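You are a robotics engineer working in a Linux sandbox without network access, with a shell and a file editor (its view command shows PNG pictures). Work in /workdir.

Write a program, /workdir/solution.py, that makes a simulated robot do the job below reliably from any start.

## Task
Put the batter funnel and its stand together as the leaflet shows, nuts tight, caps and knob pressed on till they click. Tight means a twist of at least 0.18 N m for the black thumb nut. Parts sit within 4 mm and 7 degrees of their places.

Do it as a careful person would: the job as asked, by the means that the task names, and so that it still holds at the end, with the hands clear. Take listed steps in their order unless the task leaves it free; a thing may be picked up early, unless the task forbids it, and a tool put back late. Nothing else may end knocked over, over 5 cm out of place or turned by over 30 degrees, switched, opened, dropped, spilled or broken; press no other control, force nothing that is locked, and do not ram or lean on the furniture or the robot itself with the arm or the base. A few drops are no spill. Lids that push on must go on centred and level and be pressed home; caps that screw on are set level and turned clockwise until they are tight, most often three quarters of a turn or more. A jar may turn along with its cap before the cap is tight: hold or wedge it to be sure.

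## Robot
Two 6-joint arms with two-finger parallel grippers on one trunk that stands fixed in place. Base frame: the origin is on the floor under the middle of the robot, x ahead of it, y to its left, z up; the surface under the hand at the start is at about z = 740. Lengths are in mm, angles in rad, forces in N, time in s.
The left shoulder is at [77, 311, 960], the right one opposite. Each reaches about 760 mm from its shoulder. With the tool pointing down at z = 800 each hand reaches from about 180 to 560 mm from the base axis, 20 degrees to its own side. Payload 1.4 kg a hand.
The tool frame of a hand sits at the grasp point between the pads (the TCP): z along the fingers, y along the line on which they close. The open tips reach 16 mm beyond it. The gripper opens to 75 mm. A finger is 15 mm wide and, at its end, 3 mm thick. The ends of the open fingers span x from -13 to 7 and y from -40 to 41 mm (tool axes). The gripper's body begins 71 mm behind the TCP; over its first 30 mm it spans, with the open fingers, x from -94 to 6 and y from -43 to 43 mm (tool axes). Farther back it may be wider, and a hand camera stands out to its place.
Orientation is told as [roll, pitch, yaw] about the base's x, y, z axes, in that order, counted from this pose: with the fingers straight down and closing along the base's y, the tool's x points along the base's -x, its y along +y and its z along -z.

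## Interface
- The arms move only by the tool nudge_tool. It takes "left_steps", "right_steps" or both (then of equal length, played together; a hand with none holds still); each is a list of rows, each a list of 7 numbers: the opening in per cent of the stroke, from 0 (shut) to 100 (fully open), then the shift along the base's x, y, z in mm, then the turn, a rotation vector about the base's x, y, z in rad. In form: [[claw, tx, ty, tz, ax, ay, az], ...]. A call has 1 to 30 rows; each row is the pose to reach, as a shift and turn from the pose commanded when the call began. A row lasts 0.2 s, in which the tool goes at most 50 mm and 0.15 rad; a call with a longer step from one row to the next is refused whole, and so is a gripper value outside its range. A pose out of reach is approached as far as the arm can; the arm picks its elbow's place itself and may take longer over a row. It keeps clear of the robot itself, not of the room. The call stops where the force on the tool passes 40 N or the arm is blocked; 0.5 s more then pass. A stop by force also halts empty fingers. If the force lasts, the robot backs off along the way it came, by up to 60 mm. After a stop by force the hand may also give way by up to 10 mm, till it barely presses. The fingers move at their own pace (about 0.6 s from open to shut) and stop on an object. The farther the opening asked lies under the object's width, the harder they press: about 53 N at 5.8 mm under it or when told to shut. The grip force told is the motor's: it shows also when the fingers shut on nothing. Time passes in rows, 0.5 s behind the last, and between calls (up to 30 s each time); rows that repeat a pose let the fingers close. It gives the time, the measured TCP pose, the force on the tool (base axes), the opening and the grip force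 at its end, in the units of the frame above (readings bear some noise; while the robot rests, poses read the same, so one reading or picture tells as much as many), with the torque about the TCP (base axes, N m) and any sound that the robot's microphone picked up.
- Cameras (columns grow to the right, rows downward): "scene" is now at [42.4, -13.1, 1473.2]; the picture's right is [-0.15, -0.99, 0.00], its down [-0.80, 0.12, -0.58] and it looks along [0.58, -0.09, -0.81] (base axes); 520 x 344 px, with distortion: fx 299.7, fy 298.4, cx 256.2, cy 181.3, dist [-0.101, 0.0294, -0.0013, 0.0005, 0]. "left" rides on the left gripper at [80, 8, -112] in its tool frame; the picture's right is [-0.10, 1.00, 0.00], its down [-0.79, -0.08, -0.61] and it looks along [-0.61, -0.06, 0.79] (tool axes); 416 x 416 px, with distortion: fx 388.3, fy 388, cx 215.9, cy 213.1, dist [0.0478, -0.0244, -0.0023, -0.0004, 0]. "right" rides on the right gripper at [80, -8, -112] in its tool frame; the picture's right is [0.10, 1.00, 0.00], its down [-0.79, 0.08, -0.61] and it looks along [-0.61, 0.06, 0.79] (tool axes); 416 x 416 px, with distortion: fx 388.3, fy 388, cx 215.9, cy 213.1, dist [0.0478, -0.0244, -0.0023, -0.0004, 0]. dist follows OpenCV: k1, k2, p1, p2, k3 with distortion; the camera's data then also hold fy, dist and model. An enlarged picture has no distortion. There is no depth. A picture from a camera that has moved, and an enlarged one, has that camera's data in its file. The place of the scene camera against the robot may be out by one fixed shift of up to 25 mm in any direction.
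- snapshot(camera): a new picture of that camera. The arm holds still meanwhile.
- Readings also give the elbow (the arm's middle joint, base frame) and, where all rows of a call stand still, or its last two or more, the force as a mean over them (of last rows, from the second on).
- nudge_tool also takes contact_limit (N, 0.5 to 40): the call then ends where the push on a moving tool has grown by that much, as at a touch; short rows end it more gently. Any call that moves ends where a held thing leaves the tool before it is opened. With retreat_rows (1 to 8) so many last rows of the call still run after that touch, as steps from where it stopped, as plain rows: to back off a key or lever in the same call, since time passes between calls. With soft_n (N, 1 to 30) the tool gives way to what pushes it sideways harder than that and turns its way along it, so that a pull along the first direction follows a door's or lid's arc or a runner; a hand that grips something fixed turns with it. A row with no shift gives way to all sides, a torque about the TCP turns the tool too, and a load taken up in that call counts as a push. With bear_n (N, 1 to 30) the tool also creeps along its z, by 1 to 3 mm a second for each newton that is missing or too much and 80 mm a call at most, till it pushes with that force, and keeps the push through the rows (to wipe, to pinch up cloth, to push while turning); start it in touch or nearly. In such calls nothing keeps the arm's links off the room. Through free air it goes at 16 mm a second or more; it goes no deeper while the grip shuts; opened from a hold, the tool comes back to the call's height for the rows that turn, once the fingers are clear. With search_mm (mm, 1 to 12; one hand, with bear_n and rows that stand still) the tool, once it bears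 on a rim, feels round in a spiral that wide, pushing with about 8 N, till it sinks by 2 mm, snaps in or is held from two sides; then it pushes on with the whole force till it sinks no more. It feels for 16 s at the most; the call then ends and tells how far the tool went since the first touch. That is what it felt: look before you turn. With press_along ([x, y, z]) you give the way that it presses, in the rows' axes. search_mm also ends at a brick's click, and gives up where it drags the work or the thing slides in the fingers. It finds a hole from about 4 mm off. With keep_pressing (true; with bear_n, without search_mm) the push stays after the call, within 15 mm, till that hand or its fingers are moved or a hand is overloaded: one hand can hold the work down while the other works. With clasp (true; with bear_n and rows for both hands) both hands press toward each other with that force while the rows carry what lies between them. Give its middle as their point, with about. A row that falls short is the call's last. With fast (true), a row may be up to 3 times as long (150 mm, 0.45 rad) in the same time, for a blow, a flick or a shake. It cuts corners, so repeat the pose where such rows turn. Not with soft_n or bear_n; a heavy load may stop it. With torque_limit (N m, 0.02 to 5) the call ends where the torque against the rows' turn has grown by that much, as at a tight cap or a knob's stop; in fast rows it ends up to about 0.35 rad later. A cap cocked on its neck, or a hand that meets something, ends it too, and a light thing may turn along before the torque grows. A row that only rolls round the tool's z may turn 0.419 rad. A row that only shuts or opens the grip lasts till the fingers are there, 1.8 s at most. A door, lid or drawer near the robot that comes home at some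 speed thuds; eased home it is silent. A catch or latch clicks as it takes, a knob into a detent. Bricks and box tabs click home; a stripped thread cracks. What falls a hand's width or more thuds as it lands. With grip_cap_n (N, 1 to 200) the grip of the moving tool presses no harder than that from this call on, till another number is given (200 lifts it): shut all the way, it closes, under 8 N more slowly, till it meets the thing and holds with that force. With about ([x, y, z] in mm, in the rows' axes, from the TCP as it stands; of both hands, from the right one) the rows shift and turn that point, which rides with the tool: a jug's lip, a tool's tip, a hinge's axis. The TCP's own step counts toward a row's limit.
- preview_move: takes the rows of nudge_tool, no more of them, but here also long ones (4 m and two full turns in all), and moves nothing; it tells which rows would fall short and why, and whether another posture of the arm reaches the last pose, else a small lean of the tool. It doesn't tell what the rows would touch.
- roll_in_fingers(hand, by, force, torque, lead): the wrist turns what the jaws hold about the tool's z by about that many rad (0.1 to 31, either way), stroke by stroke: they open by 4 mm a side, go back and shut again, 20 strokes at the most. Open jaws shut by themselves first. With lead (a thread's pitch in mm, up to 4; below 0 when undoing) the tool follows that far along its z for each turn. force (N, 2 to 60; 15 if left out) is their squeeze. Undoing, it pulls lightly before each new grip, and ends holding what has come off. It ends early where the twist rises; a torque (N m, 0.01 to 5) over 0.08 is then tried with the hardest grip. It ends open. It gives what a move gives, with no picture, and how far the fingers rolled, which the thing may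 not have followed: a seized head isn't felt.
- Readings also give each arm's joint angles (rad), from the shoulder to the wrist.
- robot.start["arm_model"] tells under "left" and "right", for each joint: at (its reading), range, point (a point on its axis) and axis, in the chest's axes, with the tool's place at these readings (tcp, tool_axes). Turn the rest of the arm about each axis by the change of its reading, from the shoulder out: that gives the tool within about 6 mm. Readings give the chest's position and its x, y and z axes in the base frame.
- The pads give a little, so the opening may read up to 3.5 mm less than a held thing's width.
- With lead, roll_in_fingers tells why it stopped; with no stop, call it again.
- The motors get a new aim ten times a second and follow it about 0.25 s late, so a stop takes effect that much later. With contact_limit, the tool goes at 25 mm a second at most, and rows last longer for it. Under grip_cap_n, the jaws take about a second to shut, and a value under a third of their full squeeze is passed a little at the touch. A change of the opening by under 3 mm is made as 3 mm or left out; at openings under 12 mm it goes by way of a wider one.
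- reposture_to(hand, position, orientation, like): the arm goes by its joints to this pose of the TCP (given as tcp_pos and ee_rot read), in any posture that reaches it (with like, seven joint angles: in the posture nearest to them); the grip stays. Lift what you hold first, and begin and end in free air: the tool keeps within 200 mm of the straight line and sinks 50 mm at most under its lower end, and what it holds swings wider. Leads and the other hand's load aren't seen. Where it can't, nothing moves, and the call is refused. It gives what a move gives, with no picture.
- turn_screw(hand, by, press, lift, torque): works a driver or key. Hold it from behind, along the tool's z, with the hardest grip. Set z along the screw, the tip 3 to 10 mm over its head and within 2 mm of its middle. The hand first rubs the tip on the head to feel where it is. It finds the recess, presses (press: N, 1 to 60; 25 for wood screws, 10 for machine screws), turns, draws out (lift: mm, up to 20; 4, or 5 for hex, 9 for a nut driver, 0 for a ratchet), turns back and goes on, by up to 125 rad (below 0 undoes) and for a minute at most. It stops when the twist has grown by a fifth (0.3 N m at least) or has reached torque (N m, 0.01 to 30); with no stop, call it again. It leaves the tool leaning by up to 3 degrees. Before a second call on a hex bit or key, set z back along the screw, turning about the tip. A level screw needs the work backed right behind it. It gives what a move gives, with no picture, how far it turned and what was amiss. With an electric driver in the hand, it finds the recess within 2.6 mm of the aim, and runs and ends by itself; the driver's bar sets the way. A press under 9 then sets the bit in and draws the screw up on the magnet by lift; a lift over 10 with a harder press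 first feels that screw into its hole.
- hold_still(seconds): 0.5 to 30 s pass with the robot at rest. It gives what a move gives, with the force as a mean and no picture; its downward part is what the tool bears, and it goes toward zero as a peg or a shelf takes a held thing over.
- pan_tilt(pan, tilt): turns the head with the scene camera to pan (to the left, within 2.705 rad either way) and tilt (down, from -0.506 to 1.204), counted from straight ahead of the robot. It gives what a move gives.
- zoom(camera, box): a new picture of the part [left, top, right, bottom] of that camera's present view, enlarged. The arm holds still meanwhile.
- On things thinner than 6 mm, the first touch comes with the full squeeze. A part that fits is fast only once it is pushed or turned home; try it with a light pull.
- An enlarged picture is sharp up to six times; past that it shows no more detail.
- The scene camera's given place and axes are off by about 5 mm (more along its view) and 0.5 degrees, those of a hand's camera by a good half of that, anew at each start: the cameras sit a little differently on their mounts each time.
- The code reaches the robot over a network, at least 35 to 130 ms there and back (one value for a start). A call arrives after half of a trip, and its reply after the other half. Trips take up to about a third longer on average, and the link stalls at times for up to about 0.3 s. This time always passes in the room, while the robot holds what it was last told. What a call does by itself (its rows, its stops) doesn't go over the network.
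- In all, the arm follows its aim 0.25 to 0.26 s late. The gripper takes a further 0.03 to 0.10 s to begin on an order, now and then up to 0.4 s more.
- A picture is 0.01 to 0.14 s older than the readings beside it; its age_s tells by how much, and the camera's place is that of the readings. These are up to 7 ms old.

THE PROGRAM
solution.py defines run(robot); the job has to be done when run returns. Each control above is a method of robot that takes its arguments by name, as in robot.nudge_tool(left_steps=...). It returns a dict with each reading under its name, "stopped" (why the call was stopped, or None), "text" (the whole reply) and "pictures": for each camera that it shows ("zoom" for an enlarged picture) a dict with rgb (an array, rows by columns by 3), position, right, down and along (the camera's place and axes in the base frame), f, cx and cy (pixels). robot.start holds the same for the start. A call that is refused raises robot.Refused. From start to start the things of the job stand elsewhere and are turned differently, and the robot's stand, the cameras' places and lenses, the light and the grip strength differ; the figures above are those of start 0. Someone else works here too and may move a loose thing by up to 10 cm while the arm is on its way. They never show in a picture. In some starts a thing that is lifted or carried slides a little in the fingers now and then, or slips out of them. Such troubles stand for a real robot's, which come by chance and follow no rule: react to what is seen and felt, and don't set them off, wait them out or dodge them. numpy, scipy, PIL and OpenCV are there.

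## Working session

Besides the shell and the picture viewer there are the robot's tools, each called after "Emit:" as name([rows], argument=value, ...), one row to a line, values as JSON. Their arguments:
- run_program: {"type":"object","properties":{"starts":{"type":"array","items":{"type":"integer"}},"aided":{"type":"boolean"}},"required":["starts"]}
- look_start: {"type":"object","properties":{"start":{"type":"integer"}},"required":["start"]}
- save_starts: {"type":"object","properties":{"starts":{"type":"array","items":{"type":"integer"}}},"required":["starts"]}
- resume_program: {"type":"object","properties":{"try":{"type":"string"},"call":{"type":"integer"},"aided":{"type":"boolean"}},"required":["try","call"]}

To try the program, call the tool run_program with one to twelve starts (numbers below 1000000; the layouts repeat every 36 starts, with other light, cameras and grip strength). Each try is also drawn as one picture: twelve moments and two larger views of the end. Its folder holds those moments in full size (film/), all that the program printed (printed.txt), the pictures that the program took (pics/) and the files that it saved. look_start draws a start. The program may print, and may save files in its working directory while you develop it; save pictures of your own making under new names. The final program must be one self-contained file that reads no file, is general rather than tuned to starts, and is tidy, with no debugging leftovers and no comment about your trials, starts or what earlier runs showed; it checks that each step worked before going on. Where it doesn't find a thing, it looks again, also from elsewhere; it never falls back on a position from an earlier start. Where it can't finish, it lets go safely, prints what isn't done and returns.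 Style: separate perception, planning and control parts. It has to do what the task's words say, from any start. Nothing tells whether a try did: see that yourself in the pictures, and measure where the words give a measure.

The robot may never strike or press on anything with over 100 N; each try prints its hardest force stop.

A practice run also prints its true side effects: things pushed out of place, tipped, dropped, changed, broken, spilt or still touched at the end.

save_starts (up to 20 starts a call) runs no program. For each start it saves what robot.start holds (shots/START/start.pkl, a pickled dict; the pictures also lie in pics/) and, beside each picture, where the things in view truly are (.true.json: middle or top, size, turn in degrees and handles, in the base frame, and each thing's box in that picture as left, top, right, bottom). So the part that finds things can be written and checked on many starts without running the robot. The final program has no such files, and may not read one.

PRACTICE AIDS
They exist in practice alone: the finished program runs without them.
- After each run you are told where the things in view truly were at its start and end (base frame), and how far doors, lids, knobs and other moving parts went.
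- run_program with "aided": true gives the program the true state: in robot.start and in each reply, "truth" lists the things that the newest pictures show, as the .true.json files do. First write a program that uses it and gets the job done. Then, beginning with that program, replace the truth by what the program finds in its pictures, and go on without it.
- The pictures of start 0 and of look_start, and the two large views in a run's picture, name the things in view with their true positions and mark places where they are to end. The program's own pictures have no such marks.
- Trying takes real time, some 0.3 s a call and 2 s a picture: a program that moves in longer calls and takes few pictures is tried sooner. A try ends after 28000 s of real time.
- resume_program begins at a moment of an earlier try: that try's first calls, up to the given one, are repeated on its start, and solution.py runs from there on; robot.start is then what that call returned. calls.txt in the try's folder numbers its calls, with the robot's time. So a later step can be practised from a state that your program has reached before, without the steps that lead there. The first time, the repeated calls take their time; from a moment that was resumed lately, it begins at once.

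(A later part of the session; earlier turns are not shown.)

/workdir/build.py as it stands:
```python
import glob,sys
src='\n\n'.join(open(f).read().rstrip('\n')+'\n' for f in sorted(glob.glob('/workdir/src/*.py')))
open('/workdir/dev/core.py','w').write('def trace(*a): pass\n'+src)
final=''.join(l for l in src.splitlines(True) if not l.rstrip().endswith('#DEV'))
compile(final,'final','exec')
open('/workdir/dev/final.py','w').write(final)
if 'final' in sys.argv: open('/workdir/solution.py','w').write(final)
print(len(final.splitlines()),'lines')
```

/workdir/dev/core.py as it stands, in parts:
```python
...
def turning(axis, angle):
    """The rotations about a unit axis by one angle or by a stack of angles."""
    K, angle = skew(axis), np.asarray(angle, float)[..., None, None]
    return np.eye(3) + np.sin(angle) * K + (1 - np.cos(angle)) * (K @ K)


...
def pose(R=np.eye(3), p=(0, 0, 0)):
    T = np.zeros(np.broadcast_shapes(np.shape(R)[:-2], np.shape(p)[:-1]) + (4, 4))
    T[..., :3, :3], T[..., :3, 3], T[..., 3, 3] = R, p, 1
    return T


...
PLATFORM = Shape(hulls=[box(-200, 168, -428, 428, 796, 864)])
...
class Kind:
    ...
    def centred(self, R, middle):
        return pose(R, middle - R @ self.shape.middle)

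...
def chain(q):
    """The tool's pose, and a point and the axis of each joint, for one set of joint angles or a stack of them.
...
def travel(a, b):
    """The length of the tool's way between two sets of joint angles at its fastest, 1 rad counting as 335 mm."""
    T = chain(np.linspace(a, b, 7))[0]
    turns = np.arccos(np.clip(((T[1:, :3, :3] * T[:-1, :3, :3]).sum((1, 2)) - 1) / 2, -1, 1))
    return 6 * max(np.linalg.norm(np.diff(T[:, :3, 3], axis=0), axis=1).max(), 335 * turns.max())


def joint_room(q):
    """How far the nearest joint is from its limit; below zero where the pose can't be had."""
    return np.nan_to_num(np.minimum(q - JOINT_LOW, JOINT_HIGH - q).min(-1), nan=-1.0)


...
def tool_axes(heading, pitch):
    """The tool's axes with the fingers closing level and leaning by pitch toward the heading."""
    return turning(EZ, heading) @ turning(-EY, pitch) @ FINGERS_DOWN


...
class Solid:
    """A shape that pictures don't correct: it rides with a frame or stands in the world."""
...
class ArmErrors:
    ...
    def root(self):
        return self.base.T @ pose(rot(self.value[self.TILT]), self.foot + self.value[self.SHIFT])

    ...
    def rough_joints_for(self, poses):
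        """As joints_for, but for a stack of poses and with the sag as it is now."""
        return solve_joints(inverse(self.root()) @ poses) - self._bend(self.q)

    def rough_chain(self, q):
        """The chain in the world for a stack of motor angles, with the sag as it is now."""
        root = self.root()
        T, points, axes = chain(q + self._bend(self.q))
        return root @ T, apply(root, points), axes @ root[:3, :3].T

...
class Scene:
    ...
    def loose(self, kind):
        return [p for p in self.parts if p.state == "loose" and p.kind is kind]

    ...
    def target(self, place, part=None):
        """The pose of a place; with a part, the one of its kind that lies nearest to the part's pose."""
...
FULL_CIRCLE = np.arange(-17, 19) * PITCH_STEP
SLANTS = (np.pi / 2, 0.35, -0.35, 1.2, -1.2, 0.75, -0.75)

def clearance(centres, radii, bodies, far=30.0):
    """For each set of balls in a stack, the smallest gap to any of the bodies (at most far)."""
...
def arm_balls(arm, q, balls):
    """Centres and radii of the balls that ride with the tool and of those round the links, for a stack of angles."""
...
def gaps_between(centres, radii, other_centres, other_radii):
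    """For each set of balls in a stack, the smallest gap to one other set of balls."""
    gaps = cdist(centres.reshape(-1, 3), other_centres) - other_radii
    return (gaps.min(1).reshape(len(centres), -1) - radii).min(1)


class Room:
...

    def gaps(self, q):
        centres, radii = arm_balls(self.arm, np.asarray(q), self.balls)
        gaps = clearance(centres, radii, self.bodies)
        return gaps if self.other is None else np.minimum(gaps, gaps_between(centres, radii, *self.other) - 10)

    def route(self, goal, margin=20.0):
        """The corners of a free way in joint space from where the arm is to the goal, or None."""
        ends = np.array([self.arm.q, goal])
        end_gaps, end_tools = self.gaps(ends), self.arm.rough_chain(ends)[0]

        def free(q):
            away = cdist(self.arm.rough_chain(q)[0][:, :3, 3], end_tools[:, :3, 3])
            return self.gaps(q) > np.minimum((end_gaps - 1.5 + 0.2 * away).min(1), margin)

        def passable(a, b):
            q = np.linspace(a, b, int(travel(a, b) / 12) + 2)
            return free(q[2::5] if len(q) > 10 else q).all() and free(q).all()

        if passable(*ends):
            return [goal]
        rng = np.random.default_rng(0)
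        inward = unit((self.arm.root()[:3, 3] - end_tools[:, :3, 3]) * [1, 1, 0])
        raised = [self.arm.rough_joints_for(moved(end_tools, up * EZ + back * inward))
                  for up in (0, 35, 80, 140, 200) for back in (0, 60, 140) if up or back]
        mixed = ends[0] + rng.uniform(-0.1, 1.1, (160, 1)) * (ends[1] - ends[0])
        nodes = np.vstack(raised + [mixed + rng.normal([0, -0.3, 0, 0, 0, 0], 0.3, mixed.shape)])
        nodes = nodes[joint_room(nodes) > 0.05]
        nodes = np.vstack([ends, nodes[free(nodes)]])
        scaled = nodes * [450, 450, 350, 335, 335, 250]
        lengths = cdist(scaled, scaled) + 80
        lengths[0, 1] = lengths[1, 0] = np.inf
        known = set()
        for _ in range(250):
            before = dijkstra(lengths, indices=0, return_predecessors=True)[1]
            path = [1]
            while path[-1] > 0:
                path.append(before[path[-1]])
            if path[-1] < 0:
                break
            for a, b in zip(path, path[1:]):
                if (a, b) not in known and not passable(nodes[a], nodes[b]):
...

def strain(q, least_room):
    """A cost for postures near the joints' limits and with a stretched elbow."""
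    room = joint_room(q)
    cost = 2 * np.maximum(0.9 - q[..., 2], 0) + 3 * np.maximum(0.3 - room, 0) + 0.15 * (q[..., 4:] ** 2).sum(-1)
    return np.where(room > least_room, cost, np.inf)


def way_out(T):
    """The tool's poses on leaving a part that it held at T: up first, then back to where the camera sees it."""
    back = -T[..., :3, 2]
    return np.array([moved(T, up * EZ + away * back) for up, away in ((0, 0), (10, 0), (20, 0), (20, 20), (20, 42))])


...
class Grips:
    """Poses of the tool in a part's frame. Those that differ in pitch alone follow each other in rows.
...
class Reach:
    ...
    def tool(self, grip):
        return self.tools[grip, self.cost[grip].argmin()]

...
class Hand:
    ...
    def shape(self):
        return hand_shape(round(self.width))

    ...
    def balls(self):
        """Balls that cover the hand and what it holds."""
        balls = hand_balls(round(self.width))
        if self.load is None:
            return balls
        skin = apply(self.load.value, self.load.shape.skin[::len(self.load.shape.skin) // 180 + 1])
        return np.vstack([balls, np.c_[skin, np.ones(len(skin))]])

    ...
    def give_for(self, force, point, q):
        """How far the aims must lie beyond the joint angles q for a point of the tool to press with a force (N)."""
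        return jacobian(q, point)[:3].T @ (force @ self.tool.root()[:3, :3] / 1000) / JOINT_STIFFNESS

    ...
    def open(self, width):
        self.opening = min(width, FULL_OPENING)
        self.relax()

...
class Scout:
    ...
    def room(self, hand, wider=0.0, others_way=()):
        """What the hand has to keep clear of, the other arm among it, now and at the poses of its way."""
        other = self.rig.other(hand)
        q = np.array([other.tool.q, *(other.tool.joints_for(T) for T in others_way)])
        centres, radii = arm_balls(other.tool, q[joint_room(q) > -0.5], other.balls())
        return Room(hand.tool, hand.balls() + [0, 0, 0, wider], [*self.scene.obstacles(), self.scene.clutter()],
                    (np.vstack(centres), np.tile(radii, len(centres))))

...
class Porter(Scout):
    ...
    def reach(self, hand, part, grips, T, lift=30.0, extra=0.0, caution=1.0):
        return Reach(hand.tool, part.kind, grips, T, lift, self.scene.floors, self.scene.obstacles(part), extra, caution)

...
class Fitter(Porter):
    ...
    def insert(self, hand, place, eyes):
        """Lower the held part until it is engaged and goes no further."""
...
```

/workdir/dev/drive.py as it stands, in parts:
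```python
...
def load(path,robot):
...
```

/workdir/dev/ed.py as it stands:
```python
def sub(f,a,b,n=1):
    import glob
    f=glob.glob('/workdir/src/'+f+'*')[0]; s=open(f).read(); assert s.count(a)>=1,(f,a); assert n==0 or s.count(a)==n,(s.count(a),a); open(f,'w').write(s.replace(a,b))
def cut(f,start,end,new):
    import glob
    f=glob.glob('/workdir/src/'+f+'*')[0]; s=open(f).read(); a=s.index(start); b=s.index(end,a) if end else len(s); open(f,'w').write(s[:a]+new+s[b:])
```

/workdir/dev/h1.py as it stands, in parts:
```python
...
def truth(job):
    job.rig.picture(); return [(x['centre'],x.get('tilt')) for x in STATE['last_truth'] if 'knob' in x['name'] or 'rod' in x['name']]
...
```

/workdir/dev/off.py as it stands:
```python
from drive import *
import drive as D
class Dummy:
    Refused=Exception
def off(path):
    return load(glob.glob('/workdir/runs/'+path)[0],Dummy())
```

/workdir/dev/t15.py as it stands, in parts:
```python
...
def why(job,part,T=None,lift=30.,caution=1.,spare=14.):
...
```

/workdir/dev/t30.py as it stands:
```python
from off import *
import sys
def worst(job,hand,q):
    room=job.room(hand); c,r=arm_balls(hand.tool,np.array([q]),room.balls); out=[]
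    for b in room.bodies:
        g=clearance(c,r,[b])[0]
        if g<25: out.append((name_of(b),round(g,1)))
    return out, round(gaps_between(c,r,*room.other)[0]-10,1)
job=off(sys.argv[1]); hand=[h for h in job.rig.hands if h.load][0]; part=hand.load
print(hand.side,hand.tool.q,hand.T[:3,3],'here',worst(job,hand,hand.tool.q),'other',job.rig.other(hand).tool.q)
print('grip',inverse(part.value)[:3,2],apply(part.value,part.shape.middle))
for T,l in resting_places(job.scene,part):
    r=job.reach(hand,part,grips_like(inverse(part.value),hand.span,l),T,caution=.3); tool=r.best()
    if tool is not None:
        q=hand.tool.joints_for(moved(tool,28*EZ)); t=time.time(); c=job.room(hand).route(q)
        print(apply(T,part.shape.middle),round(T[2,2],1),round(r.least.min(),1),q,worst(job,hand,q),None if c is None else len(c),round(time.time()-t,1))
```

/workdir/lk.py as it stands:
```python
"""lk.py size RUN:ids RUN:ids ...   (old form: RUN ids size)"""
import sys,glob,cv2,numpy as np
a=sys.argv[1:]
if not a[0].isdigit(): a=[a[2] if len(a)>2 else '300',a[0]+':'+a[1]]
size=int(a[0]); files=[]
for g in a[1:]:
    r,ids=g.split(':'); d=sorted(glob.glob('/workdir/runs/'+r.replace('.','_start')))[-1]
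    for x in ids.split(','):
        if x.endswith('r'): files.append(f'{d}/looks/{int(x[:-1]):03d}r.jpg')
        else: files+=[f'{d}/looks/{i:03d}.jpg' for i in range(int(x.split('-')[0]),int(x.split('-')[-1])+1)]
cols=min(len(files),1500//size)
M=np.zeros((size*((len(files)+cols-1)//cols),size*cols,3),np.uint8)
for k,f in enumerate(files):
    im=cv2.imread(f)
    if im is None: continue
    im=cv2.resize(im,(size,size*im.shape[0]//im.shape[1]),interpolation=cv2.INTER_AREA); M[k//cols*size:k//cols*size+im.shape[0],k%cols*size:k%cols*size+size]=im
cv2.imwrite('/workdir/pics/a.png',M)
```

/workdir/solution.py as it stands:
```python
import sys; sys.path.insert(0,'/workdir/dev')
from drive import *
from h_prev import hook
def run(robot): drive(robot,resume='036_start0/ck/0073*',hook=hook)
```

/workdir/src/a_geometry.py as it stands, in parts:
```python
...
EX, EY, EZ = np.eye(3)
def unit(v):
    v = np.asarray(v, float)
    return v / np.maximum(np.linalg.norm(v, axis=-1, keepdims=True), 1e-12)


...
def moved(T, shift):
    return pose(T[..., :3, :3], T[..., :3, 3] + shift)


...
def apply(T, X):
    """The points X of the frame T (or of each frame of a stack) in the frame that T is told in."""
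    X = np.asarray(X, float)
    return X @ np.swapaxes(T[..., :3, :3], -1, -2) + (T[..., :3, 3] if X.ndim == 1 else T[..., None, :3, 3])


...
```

```bash
cd /workdir && n=$(grep -n "=====" runs/036_start4/log.txt | tail -1 | cut -d: -f1); tail -n +$n runs/036_start4/log.txt | grep -v "head" | cut -c1-170 | head -24; tail -12 runs/038_start15/log.txt | head -3 | cut -c1-150; grep -E "^CAP|^KNOB|^NUT|^BOARD_Z|^TABLE_Z|TABLE_EDGE" src/b_shapes.py | head
```

```text
[494 487s] ===== cap on the right leg
[502 503s] ident 217 r cap OK [-173.5  -44.7  748.8] [cap 85 e0.94 c0.84 g4.72 m4753] [cap 90 e0.60 c0.84 g4.35 m3766]
[507 503s] plan rescue cap right 0.75 14.0 [-174.7  -45.8  748.5]
[510 520s] ident 223 r cap OK [-174.   -45.   749.8] [cap 84 e0.79 c0.85 g5.33 m4984] [cap 88 e0.78 c0.86 g5.26 m4453]
[512 524s] steer right [-0.2  0.6  1.3  4.4  3.1  4.3] 1
[513 524s] look 224 r 0.75 s1.1 cap:0.75/327/0.6
[514 524s] steer right [ 0.4  0.7  1.5  4.3  5.6 -0.1] 1
[517 527s] steer right [-0.6  1.3 -7.2  2.3  3.2  4.1] 1
[518 528s] grip 0.0 39.9
[521 532s] TROUBLE cap on the right leg the fingers missed it
[530 539s] ident 230 r cap OK [-172.4  -34.7  748.9] [cap 89 e0.92 c0.57 g2.74 m3301] [cap 1 e0.60 c0.57 g2.06 m2312]
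[535 539s] TROUBLE cap on the right leg no hand can bring it to its place
[545 561s] ident 241 r cap OK [-170.8  -33.9  748.7] [cap 84 e0.95 c0.86 g4.42 m4686] [cap 89 e0.63 c0.86 g4.10 m3729]
[550 561s] TROUBLE cap on the right leg no hand can bring it to its place
[559 576s] ident 252 r cap OK [-170.6  -33.9  748.3] [cap 84 e0.96 c0.86 g4.39 m4724] [cap 90 e0.61 c0.86 g4.04 m3727]
[564 576s] TROUBLE cap on the right leg no hand can bring it to its place
[573 592s] ident 263 r cap OK [-172.4  -33.6  747.7] [cap 84 e0.97 c0.86 g4.18 m4685] [cap 71 e0.72 c0.88 g3.63 m3646]
[578 592s] TROUBLE cap on the right leg no hand can bring it to its place
[588 617s] ident 274 r cap OK [-170.9  -36.1  749. ] [cap 84 e0.93 c0.63 g4.02 m3875] [cap 81 e0.85 c0.63 g3.58 m3357]
[593 617s] TROUBLE cap on the right leg no hand can bring it to its place
[593 617s] Traceback (most recent call last):
  File "/workdir/dev/drive.py", line 83, in drive
    try: job.complete(place)
         ~~~~~~~~~~~~^^^^^^^
[764 747s] ident 329 head cap no [-170.7  134.7  750.9] [cap 38 e0.37 c0.08 g1.19 m384.6] [cap 106 e0.68 c0.19 g0.68 m241.2]
[765 747s] ident 330 head cap OK [ -53.6 -372.8  760.9] [cap 90 e0.89 c0.49 g1.13 m464.5] [cap 180 e0.61 c0.52 g0.86 m338.6]
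[765 747s] CHECKPOINT t real 871 cpu 73
TABLE_Z, BOARD_Z, PLATE_Z = 740.0, 752.0, 766.0
TABLE_EDGE, BOARD_HALF = -212.0, np.array([160.0, 430.0])
CAP = lathed([(0, 11), (3.6, 11), (3.6, 0.8), (4.4, 0), (8.9, 0)] + dome(8.9, 13.7, 3.6))
KNOB = lathed([(0, 12), (3.6, 12), (3.6, 1.3), (4.9, 0), (12, 0), (13, 1)] + dome(13, 22, 4))
NUT = lathed([(3.2, 1), (4.2, 0), (7.3, 0), (7.3, 4.8), (12.7, 4.8), (12.7, 12.9), (11.6, 14), (7.55, 14), (7.5, 13.95),
TABLE = Shape(hulls=[box(TABLE_EDGE, 500, -720, 720, TABLE_Z - 40, TABLE_Z)])
LOW_CLUTTER, TALL_CLUTTER = (Shape(hulls=[box(TABLE_EDGE, 500, -720, 720, TABLE_Z - 40, BOARD_Z + height)]) for height in (22, 125))
CAP_RESTS = [Rest(0, 0.5), Rest(LYING, 0.37), Rest(UPSIDE_DOWN)]
```

```bash
cd /workdir && python3 lk.py 400 036.4:223-224 036.4:241-241
```

```text
(no output)
```

View /workdir/pics/a.png

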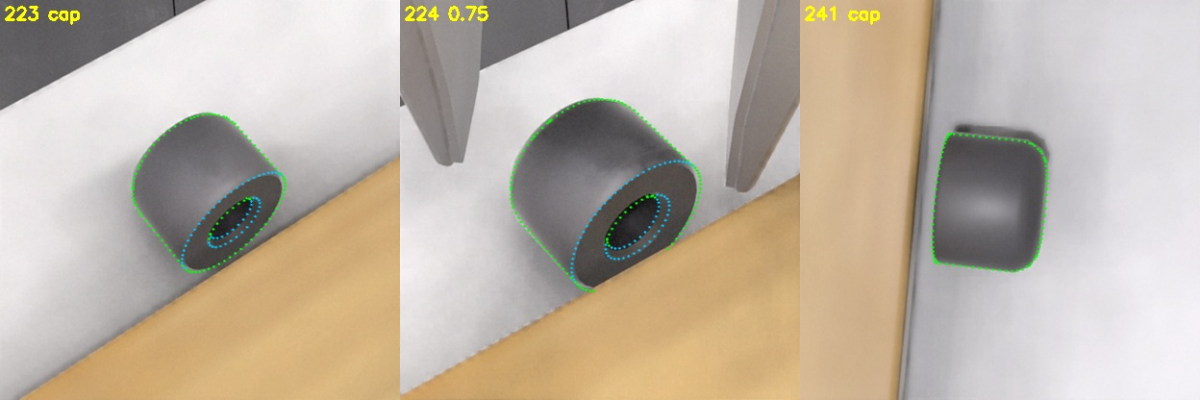

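```bash
cd /workdir/dev && cat > t33.py <<'E'
from off import *
job=off('036_start4/ck/0494*'); kind=KINDS['cap']; part=job.scene.loose(kind)[0]
print(part.middle,part.T[:3,2],job.rig.base.T[:3,3])
def test(T):
  for slant in (0,.17,-.17,.35,-.35,.5,-.5):
    out=[]
    for pad in [(1,0,9),(1,0,12),(4,0,12.7),(6,0,11),(8,0,11),(-2,0,12.7),(-6,0,11)]:
        R = turning(EX, slant) @ tool_axes(0.0, FULL_CIRCLE); across=(kind.shape.skin-kind.shape.middle)@R[0,:,1]
        g=Grips(pose(R,kind.shape.middle-R@np.array(pad,float)),FULL_CIRCLE,np.zeros(36),np.ptp(across)+7)
        best=[]
        for hand in job.rig.hands:
            r=job.reach(hand,part,g,T,caution=.7)
            ok=np.isfinite(r.cost)
            if ok.any():
                q=hand.tool.rough_joints_for(way_out(r.tools[ok])); gaps=np.where(joint_room(q)>.03,r.room.gaps(np.nan_to_num(q).reshape(-1,6)).reshape(5,-1),-9).min(0); best.append(gaps.max())
        out.append(round(max(best,default=-9),1))
    print(slant,*out)
test(part.T); print()
test(kind.centred(turning(EZ,-.08)@turning(EY,-np.radians(85)),[-170.7,-33.9,748.7]))
E
python3 t33.py
```

```text
[-174.8  -45.7  748.9] [-1.  -0.1  0. ] [-425.1   70.9   -1.8]
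0 -16.4 -16.9 -19.6 -21.1 -22.9 -14.3 -10.9
0.17 -25.7 -25.7 -27.3 -29.4 -9 -23.2 -19.9
-0.17 -9.0 -8.2 -10.8 -12.7 -14.3 -5.3 -14.3
0.35 -32.6 -30.7 -31.9 -9 -9 -24.3 -21.0
-0.35 -10.4 -13.0 -10.1 -10.5 -10.7 -12.1 -9.0
0.5 -31.0 -9.0 -19.0 -19.9 -17.8 -9.0 -9.0
-0.5 -12.9 -12.4 -9.0 -9.0 -9.0 -11.4 -10.4

0 -19.6 -9.8 -22.3 -9 -9 -9.2 -20.4
0.17 -9 -15.4 -25.7 -9 -9 -12.8 -23.7
-0.17 -9.5 -9.4 -17.5 -18.1 -18.8 -9.0 -13.8
0.35 -21.0 -20.0 -9.1 -10.1 -10.3 -16.9 -23.1
-0.35 -9 -7.0 -7.5 -7.0 -5.5 -4.6 -3.7
0.5 -9 -9 -1.1 0.9 2.1 -18.3 -14.5
-0.5 -9 -11.5 -11.6 -12.7 -11.9 -9 -2.9
```

```bash
cd /workdir && grep -h MISSING runs/036_start*/log.txt | cut -c1-80 | tr '\n' ';'; echo; grep -E "ident.*cap OK" runs/036_start15/log.txt runs/038_start15/log.txt | cut -c1-170; cd dev; cat > t34.py <<'E'
from off import *
from t15 import why
job=off('036_start4/ck/*_0.pkl')
for p in job.scene.loose(KINDS['cap']): why(job,p,spare=7.)
job=off('038_start15/ck/*_t.pkl')
for p in job.scene.loose(KINDS['cap']): why(job,p,spare=7.)
job=off('036_start15/ck/*_0.pkl')
for p in job.scene.loose(KINDS['cap']): why(job,p,spare=7.)
E
python3 t34.py; rm -f log.txt
```

```text
[73 105s] MISSING [];[75 109s] MISSING [];[70 95s] MISSING [];[69 92s] MISSING [];[96 124s] MISSING [];[71 97s] MISSING [];[70 94s] MISSING [];[72 100s] MISSING [];[66 82s] MISSING [];[68 89s] MISSING [];[71 100s] MISSING [];[70 103s] MISSING [];
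runs/036_start15/log.txt:[40 7s] ident 21 head cap OK [-144.8   54.   758.8] [cap 0 e1.00 c0.93 g3.24 m1576] [cap 90 e0.65 c0.95 g2.92 m1289]
runs/036_start15/log.txt:[41 7s] ident 22 head cap OK [-139.7  274.6  758.8] [cap 0 e1.00 c0.95 g3.53 m1722] [cap 90 e0.81 c0.94 g3.65 m1655]
runs/036_start15/log.txt:[88 109s] ident 54 r cap OK [ -95.4 -434.6  746.4] [cap 2 e0.66 c0.48 g0.41 m1836] [cap 89 e0.59 c0.06 g0.55 m871.3]
runs/038_start15/log.txt:[646 646s] ident 281 r cap OK [-141.8  276.2  759.7] [cap 5 e0.94 c0.96 g3.93 m4408] [cap 90 e0.71 c0.96 g4.10 m3656]
runs/038_start15/log.txt:[688 692s] ident 296 r cap OK [-143.5   53.9  759.3] [cap 6 e0.91 c0.94 g3.31 m4044] [cap 90 e0.68 c0.92 g3.30 m3182]
runs/038_start15/log.txt:[765 747s] ident 330 head cap OK [ -53.6 -372.8  760.9] [cap 90 e0.89 c0.49 g1.13 m464.5] [cap 180 e0.61 c0.52 g0.86 m338.6]
cap [-175.2  -45.7  748.9] base [ 257.2 -121.8  748.3] tilt 90.0
  left down 7512 joints 1556 floors 16 all 3 pitches [-100, 100]
  right down 7512 joints 1567 floors 26 all 3 pitches [-100]
cap [-187.8  268.   746.9] base [246.4 191.9 746.2] tilt 180.0
  left down 6048 joints 2530 floors 316 all 257 pitches [-170, -160, -150, -140, -130, 150, 160, 170, 180]
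  right down 6048 joints 1418 floors 151 all 129 pitches [-170, -160, -150, -140, -130, 160, 170]
cap [-155.2  109.4  758.8] base [278.1  33.2 758.1] tilt 0.0
  left down 6048 joints 2218 floors 262 all 229 pitches [-30, -20, -10, 0, 10, 20, 30, 40, 50]
  right down 6048 joints 2099 floors 247 all 207 pitches [-20, -10, 0, 10, 20, 30, 40, 50]
cap [ -53.6 -372.8  760.9] base [ 321.7 -493.3  762.3] tilt 90.0
  left down 7512 joints 0 floors 0 all 0 pitches []
  right down 7512 joints 1472 floors 150 all 0 pitches []
cap [-139.7  274.6  758.8] base [247.8 148.7 759.1] tilt 0.0
  left down 6048 joints 2398 floors 210 all 176 pitches [-30, -20, -10, 0, 10, 20, 30, 40, 50]
  right down 6048 joints 1710 floors 127 all 104 pitches [-20, -10, 0, 10, 20, 30, 40, 50]
cap [-144.9   54.   758.8] base [238.7 -71.8 759.5] tilt 0.0
  left down 6048 joints 1957 floors 154 all 118 pitches [-20, -10, 0, 10, 20, 30, 40, 50]
  right down 6048 joints 2296 floors 193 all 115 pitches [-30, -20, -10, 0, 10, 20, 30, 40, 50]
cap [ -88.6 -437.3  746.9] base [ 286.1 -564.   747.9] tilt 1.0
  left down 6048 joints 0 floors 0 all 0 pitches []
  right down 6048 joints 2184 floors 34 all 0 pitches []
```

```bash
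cd /workdir && sed -n '/^class Guess/,$p' src/f_finding.py | sed -n '1,45p;/def rate/,$p'; grep -l "leg cap" shots/15/pics/*.true.json; python3 - <<'E'
import json,glob
for f in glob.glob('/workdir/shots/15/**/*.true.json',recursive=True):
    d=json.load(open(f)); d=d if isinstance(d,list) else d.get('things',d)
    print(f[-22:],[(t['name'],t.get('middle')) for t in d if 'cap' in t['name']])
E
```

```text
class Guess:
    """A pose that a part may have, how far off it may be, and how likely it is beforehand (over 1: seen there before).

    Once rated, it has a fitted pose and a merit against other guesses, and is sure or not.
    """

    T: np.ndarray
    shift: tuple
    turn: tuple
    odds: float = 1.0
    fitted: np.ndarray = None
    merit: float = 0.0
    sure: bool = False
    search: object = None

    def adopt(self):
        """If the guess is sure, and there is room and a part left for it, believe that the part lies so."""
        search = self.search
        part = self.sure and (search.part if search.part.state == "missing" else search.scene.missing(search.kind))
        if part and search.scene.has_room(part, self.T):
            part.state = "loose" if search.fit(self, part).accept(0.35) else "missing"
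        return bool(part) and part.state == "loose"


class Search:
    """A picture in which a part is looked for. What known things cover says nothing for or against it."""

    def __init__(self, scene, eye, picture, part):
        self.scene, self.picture, self.part, self.kind = scene, picture, part, part.kind
        self.eye = picture.T[:3, 3]
        grid = np.stack(np.meshgrid(*[np.arange(1.5, n, 4) for n in picture.size]), -1)
        X = picture.on_level(grid.reshape(-1, 2), BOARD_Z)
        free = (picture.depth(X) > 0) & (X[:, 0] > TABLE_EDGE) & (np.abs(X[:, :2]) < SEARCHED).all(1)
        free[free] = unhidden(X[free], self.eye, scene.coverings())
        free = cv2.erode(np.float32(free).reshape(grid.shape[:2]), np.ones((3, 3)))
        self.free = cv2.resize(free, None, fx=4, fy=4)[:picture.size[1], :picture.size[0]]
        self.colours = colour_map(picture, eye.cast, self.kind.colour) * self.free

    def patches(self):
        """Points, each with its weight, where the picture shows a patch of the part's colour and size."""
        picture, kind = self.picture, self.kind
        evidence, least = np.maximum(self.colours, 0), 0.05 if kind.large else 0.15
        sigma = min(kind.size / 3.5 * picture.scale_at(picture.on_level(picture.size / 2, BOARD_Z)[0]), 70)
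        height = max(kind.half_height(turning(EY, rest.tilt)) for rest in kind.rests)
        return [(weight, picture.on_level(at[::-1], BOARD_Z + height)[0])
    def rate(self, guess, canvas):
        """Fit the part's edges from a guess on, and tell how well that explains the picture.

        Bare steel mirrors its surroundings, so only its edges count. From close by, a part's finer edges count too.
        """
        fit, belief, picture, kind = self.fit(guess, self.part), self.part.belief, self.picture, self.kind
        saved = belief.save()
        belief.restore(saved, fit.change)
        T = picture.T @ inverse(picture.camera.T) @ self.part.T
        belief.restore(saved)
        self.part.state, guess.search, seen_before = "missing", self, guess.odds > 1
        if fit.length < min(1.2 * kind.size, 50 if seen_before else np.inf) or not self.scene.has_room(self.part, T):
            return guess
        guess.fitted = T
        if kind.colour == "steel":
            guess.merit = fit.score * guess.odds
            guess.sure = fit.score > 0.45 if seen_before else self.share_in_view(T, fit) > 0.55 and (
                fit.score > 0.75 or fit.score > 0.55 and self.weakest_side(T) > 0.25)
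            guess.notes = (fit.score, self.weakest_side(T), self.share_in_view(T, fit))  #DEV
            return guess
        gain, colour = canvas.compare(kind, T)
        if picture.camera is self.scene.rig.head:
            guess.merit = gain * guess.odds * (1 + 0.2 * fit.score) * (1 + 0.3 * colour)
        else:
            edges = 2 * self.crisp_length(T) / canvas.part_size + 4 * fit.score
            guess.merit = gain + canvas.part_size ** 2 * (edges + 4 * colour + 7 * (guess.odds - 1))
        guess.sure = fit.score > 0.4 and colour > 0.45 or seen_before and fit.score + colour > 1.1
        guess.notes = (fit.score, colour, gain / kind.size ** 2)  #DEV
        return guess
shots/15/pics/000_left.true.json
shots/15/pics/000_right.true.json
shots/15/pics/000_scene.true.json
cs/000_scene.true.json [('leg cap', None), ('leg cap', None)]
cs/000_right.true.json [('leg cap', None), ('leg cap', None)]
ics/000_left.true.json [('leg cap', None), ('leg cap', None)]
```

```bash
cd /workdir && python3 - <<'E'
import re,glob,collections
rows=[]
for f in glob.glob('runs/03[3-9]*/log.txt'):
    for l in open(f):
        m=re.search(r'\[(\d+) \d+s\] ident (\d+) (\w+) (.+?) OK \[(.*?)\] \[\w+ (\d+) e([\d.]+) c([\d.-]+) g([\d.-]+)',l)
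        if m and m.group(4) not in('leg','funnel','valve rod'): rows.append((m.group(4),m.group(3)=='head',float(m.group(7)),float(m.group(8)),float(m.group(9)),f[5:-8],m.group(2),m.group(5),m.group(6)))
import numpy as np
for k in sorted({r[0] for r in rows}):
    g=np.array([r[4] for r in rows if r[0]==k]); c=np.array([r[3] for r in rows if r[0]==k]); print(k,len(g),'g',np.percentile(g,[0,5,50]).round(2),'c',np.percentile(c,[0,5,50]).round(2))
for r in sorted(rows):
    if r[0] in('cap','thumb nut','knob','wide nozzle','narrow nozzle') and (r[4]<1.5 or r[3]<.55): print(*r)
E
```

```text
bridge 82 g [0.12 0.22 0.46] c [0.48 0.57 0.7 ]
cap 191 g [0.41 2.86 4.25] c [0.48 0.64 0.9 ]
carrier ring 52 g [0.07 0.08 0.47] c [0.71 0.72 0.9 ]
drip cup 70 g [0.66 2.01 2.6 ] c [0.45 0.89 0.95]
knob 48 g [0.65 1.9  3.32] c [0.83 0.84 0.97]
narrow nozzle 77 g [2.52 2.59 3.47] c [0.57 0.73 0.86]
spring 50 g [0.19 1.11 1.56] c [0.54 0.78 0.89]
thumb nut 91 g [1.47 2.14 3.05] c [0.55 0.62 0.85]
wide nozzle 73 g [0.81 1.9  2.73] c [0.63 0.67 0.91]
cap False 0.66 0.48 0.41 036_start15 54  -95.4 -434.6  746.4 2
cap False 0.73 0.51 1.53 034_start15 61 -171.5  -68.   748.9 90
cap True 0.57 0.55 1.4 035_start7 25  178.8 -148.6  746.9 0
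cap True 0.89 0.49 1.13 038_start15 330  -53.6 -372.8  760.9 90
knob True 0.49 0.95 1.49 035_start7 18 -178.7 -161.1  752.9 89
knob True 0.69 0.88 0.65 036_start7 17 -174.  -160.2  751.  0
thumb nut True 0.49 0.82 1.47 035_start13 29  171.1 -343.8  752.5 90
wide nozzle False 0.75 0.8 0.81 034_start15 97 -198.4   16.3  749.9 111
wide nozzle False 0.88 0.93 1.25 034_start8 62  188.6 -228.7  750.1 112
```

```bash
cd /workdir && for s in 0 1 2 3 4 5 6 7 13 14 16; do echo -n "s$s: "; awk '/===== cap|===== knob/{printf " | "} /\] press/{printf "%s%s ",$4,($5=="True"?"+":"-")} /STOPPED/{printf "BLK "} /heard/{sub(/.*heard: /,""); printf "<%s> ",$0} /===== funnel|===== left th/{printf " # "}' runs/036_start$s/log.txt | cut -c1-260; echo; done | grep -v '^$'; a=$(grep -n "===== cap on the left" runs/036_start1/log.txt | cut -d: -f1); b=$(grep -n "===== cap on the right" runs/036_start1/log.txt | cut -d: -f1); sed -n "${a},${b}p" runs/036_start1/log.txt | tail -22 | cut -c1-150
```

```text
s0:  | <snap> 17+  | 17- <snap> 26+  | 17- <snap> 26+  #  # BLK BLK BLK BLK  | 
s1:  | 17- <snap> 26+  | 17- 26- BLK <pop> 32- <snap>  | 17- BLK <snap> 26+  #  # BLK BLK BLK BLK BLK BLK  | 17- <snap> 26+ 
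s2:  | 17- <snap> 26+  | 17- <snap> 26+  | 17- <snap> 26+  #  # BLK BLK BLK BLK <pop> <snap> BLK <pop> <snap>  | 17- <snap> 26+ 
s3:  | 17- <snap> 26+  | 17- <snap> 26+  | <snap> 17+  #  # BLK BLK BLK <pop, pop> <snap, snap> BLK BLK <pop, pop> <snap, snap> BLK BLK <pop, pop> <snap, snap> BLK <pop, pop> <snap, snap>  | 17- <snap> 26+ 
s4:  | <snap> 17+  | 17- BLK <snap, pop> 26+ <snap>  | 
s5:  | <snap> 17+  | <snap> 17+  | 17- <snap> 26+  #  # BLK BLK BLK BLK  | 17- <snap> 26+ 
s6:  | 17- <snap> 26+  | 
s7:  | <snap> 17+  | 17- <snap> 26+  | <snap> 17+  # 
s13:  | 17- <snap> 26+  | <snap> 17+  | 17- <snap> 26+  #  # BLK BLK BLK BLK BLK BLK  | 17- <snap> 26+ 
s14:  | <snap> 17+  | 17- <snap> 26+  | <snap> 17+  #  # BLK BLK BLK BLK BLK BLK BLK  | 17- BLK <snap, pop> 26+ <snap> 
s16:  | <snap> 17+  | <snap> 17+  | 17- BLK <snap> 26+  #  # BLK BLK BLK BLK BLK BLK  | 17- <snap> 26+ 
[458 459s] steer left [ 0.7 -0.7  0.1 -3.  -5.6  2.4] 0
[461 462s] steer left [ 1.4 -0.3  0.5  2.8  1.1 -2.2] 1
[462 463s] grip 16.7 50.7
[464 464s] look 206 l 0.83 s0.5 cap:0.83/247/0.9
[467 472s] look 207 l 0.84 s2.2 cap:0.98/122/0.1 carrier ring:0.82/1064/1.6
[468 472s] look 208 r 0.92 s3.2 cap:0.95/45/1.9 carrier ring:0.92/786/3.1
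[469 474s] steer left [ 0.1  0.4 -2.5 -2.   3.4 -0. ] 0
[470 474s] look 209 l 0.82 s1.9 cap:0.96/129/0.2 carrier ring:0.80/1006/1.4
[471 474s] look 210 r 0.92 s1.5 cap:0.98/49/0.2 carrier ring:0.92/824/0.4
[474 476s] steer left [ -0.4   0.1   0.8 -14.4   0.1  -5.5] 3
[475 478s] entered [ 0.3 -1.1  1.6  0. ]
[477 479s] look 211 l 0.88 s2.2 cap:0.94/122/0.3 carrier ring:0.86/528/1.8
[478 479s] look 212 r 0.89 s2.5 cap:0.88/57/0.8 carrier ring:0.89/805/0.9
[478 479s] down [ 0.3 -0.8  1.6  0. ] [-1.1, 1.0, 2.7]
[479 482s] press 17 False [-1.0, 0.3, 0.3]
[480 486s] press 26 False [-2.4, 2.8, 0.0]
[481 486s] STOPPED stopped in row 10 (left hand): the arm was blocked (hand on something outside); the commanded pose is now the measured one
[481 486s] TEXT heard: pop
[481 488s] press 32 False [-1.3, 1.3, 2.3]
[482 488s] TEXT heard: snap
[484 492s] CHECKPOINT 9 real 903 cpu 88
[484 492s] ===== cap on the right leg
```

```bash
cd /workdir; grep -E "PLATE:" runs/036_start1/log.txt | awk '{print $1,$4,$5,$8}' | sed -n '14,24p' | tr '\n' ';'
```

```text
[76 46 head PLATE:0.85/510/0.2;[99 58 r wide;[100 59 l wide;[103 60 r wide;[104 61 l wide;[112 62 r wide;[113 63 l wide;[117 64 r wide;[118 65 l wide;[119 66 head PLATE:0.91/238/0.5;[141 78 r narrow;
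```

```bash
cd /workdir && for s in 1 3 4; do echo -n "s$s: "; grep -E "=====|head .*PLATE:" runs/036_start$s/log.txt | awk '/=====/{name=$4" "$5" "$6" "$7; next} {split($8,a,"/"); if (a[3]>0.9) printf "%s %s: %s; ",$1,name,a[3]}'; echo; done; cd dev; cat > t35.py <<'E'
from off import *
for s in (0,1,2,3,4,5,7,13,14,16):
  out=[]
  for k in (7,8,9,16):
    try: job=off(f'036_start{s}/ck/*_{k}.pkl')
    except IndexError: continue
    place=PLACES[k]; T=job.scene.target(place); row=[]
    for hand in job.rig.hands:
        best=[]
        for pitch in (.3,.7):
            tools=pose(tool_axes(np.arange(36)*np.pi/18,pitch),T[:3,3]); q=hand.tool.rough_joints_for(tools); q=q[joint_room(q)>.1]
            lag=[np.linalg.norm(chain(a+hand.give_for(-26*EZ,PAD,a))[0][:3,3]-chain(a)[0][:3,3]) for a in q]
            best.append(f'{min(lag):.0f}-{max(lag):.0f}' if lag else '-')
        row.append(hand.side[0]+','.join(best))
    out.append(f'{k}: '+' '.join(row))
  if s in(1,4,14): print(s,' | '.join(out))
E
python3 t35.py
```

```text
s1: [7 : 19.1; [8 : 2.7; [485 cap on the right: 4.1; [552 funnel   : 6.0; 
s3: [7 : 13.5; [8 : 3.6; [1001 right thumb nut : 4.3; 
s4: [7 : 12.2; [8 : 1.4; [9 : 2.8; [495 cap on the right: 3.0; 
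1 7: l-,183-208 r98-101,118-168 | 8: l87-106,100-177 r70-83,85-152 | 9: l-,141-196 r56-70,71-142 | 16: l-,130-185 r74-81,93-149
4 7: l-,183-212 r104-117,120-188 | 8: l91-110,104-181 r79-101,89-173 | 9: l-,145-200 r67-90,75-163
14 7: l-,165-202 r-,175-189 | 8: l81-100,91-172 r-,127-173 | 9: l102-113,115-184 r82-89,99-157 | 16: l-,125-180 r-,129-167
```

```bash
cd /workdir && cat dev/ed.py && python3 - <<'E'
import sys; sys.path.insert(0,'dev')
from ed import *
cut('h_','''    def gaps(self, q):
        centres''','''def strain(''','''    def gaps(self, q):
        """The least gap for each set of angles. The robot shuns its platform going by the readings, not the truth."""
        centres, radii = arm_balls(self.arm, np.asarray(q), self.balls)
        as_read = apply(moved(chain(np.asarray(q))[0], self.arm.foot), self.balls[:, :3])
        gaps = np.minimum(clearance(centres, radii, self.bodies), clearance(as_read, self.balls[:, 3], [Solid(PLATFORM)]))
        return gaps if self.other is None else np.minimum(gaps, gaps_between(centres, radii, *self.other) - 10)

    def waypoints(self, ends, end_tools):
        """Joint angles to try on the way: first above both ends, then scattered between them, the nearest first."""
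        rng = np.random.default_rng(0)
        inward = unit((self.arm.root()[:3, 3] - end_tools[:, :3, 3]) * [1, 1, 0])
        raised = [self.arm.rough_joints_for(moved(end_tools, up * EZ + back * inward))
                  for up in (35, 80, 0, 140, 200) for back in (0, 60, 140) if up or back]
        mixed = ends[0] + rng.uniform(-0.1, 1.1, (400, 1)) * (ends[1] - ends[0])
        mixed += rng.normal([0, -0.35, 0, 0, 0, 0], [0.3, 0.35, 0.35, 0.5, 0.4, 0.4], mixed.shape)
        nodes = np.vstack(raised + [mixed[cdist(mixed * JOINT_LEVERS, ends * JOINT_LEVERS).sum(1).argsort()]])
        return nodes[joint_room(nodes) > 0.05]

    def route(self, goal, margin=20.0):
        """The corners of a free way in joint space from where the arm is to the goal, or None.

        Ways are grown from both ends until they meet. Near the ends they may be as tight as the ends are.
        """
        ends = np.array([self.arm.q, goal])
        end_gaps, end_tools = self.gaps(ends), self.arm.rough_chain(ends)[0]

        def free(q):
            away = cdist(self.arm.rough_chain(q)[0][:, :3, 3], end_tools[:, :3, 3])
            return self.gaps(q) > np.minimum((end_gaps - 1.5 + 0.2 * away).min(1), margin)

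        def passable(a, b):
            q = np.linspace(a, b, int(travel(a, b) / 12) + 2)
            return free(q[2::5] if len(q) > 10 else q).all() and free(q).all()

        def extended(ways, q):
            nearest = sorted(ways, key=lambda way: np.linalg.norm((way[-1] - q) * JOINT_LEVERS))[:2]
            return next(([*way, q] for way in nearest if passable(way[-1], q)), None)

        def shortened(way):
            k = next((k for k in range(len(way) - 1, 1, -1) if passable(way[0], way[k])), 1)
            return [way[k], *shortened(way[k:])] if len(way) > 1 else []

        if passable(*ends):
            return [goal]
        nodes, outward, homeward = self.waypoints(ends, end_tools), [[ends[0]]], [[goal]]
        for q in nodes[free(nodes)][:120]:
            out, home = extended(outward, q), extended(homeward, q)
            if out and home:
                return shortened(out + home[-2::-1])
            outward += [out] if out else []
            homeward += [home] if home else []
        return None


''')
sub('h_','''SLANTS = (''','''JOINT_LEVERS = np.array([450, 450, 350, 335, 335, 250])
SLANTS = (''')
E
grep -n dijkstra src/*.py; sed -i '/import dijkstra/d' src/a_geometry.py; python3 build.py; cd dev; python3 t30.py '037_start6/ck/0460_t.pkl'
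```

```text
def sub(f,a,b,n=1):
    import glob
    f=glob.glob('/workdir/src/'+f+'*')[0]; s=open(f).read(); assert s.count(a)>=1,(f,a); assert n==0 or s.count(a)==n,(s.count(a),a); open(f,'w').write(s.replace(a,b))
def cut(f,start,end,new):
    import glob
    f=glob.glob('/workdir/src/'+f+'*')[0]; s=open(f).read(); a=s.index(start); b=s.index(end,a) if end else len(s); open(f,'w').write(s[:a]+new+s[b:])
src/a_geometry.py:14:from scipy.sparse.csgraph import dijkstra
2841 lines
right [1.2 0.8 1.6 0.1 0.3 0.3] [-198.1  229.6  793.7] here ([('PLATFORM', np.float64(19.8)), ('LOW_CLUTTER', np.float64(0.9))], np.float64(161.9)) other [ 0.8 -0.   1.6  1.2  0.   0. ]
grip [0.  0.6 0.8] [ 0.7 -0.1 13.5]
[-50.  180.  760.9] 0.0 3.3 [ 1.2  1.   1.3  0.5 -0.5  2. ] ([('LOW_CLUTTER', np.float64(4.2))], np.float64(174.2)) 2 0.5
[-100.  -340.   760.9] 0.0 3.0 [-0.8  0.3  2.5  0.3  0.6 -1.6] ([('LOW_CLUTTER', np.float64(2.8))], np.float64(553.6)) 3 0.9
[-100.  -340.   760.9] 0.0 1.6 [-0.7  0.8  1.8  1.   0.5 -0.8] ([('bridge', np.float64(17.8)), ('LOW_CLUTTER', np.float64(4.5))], np.float64(584.8)) 3 1.1
```

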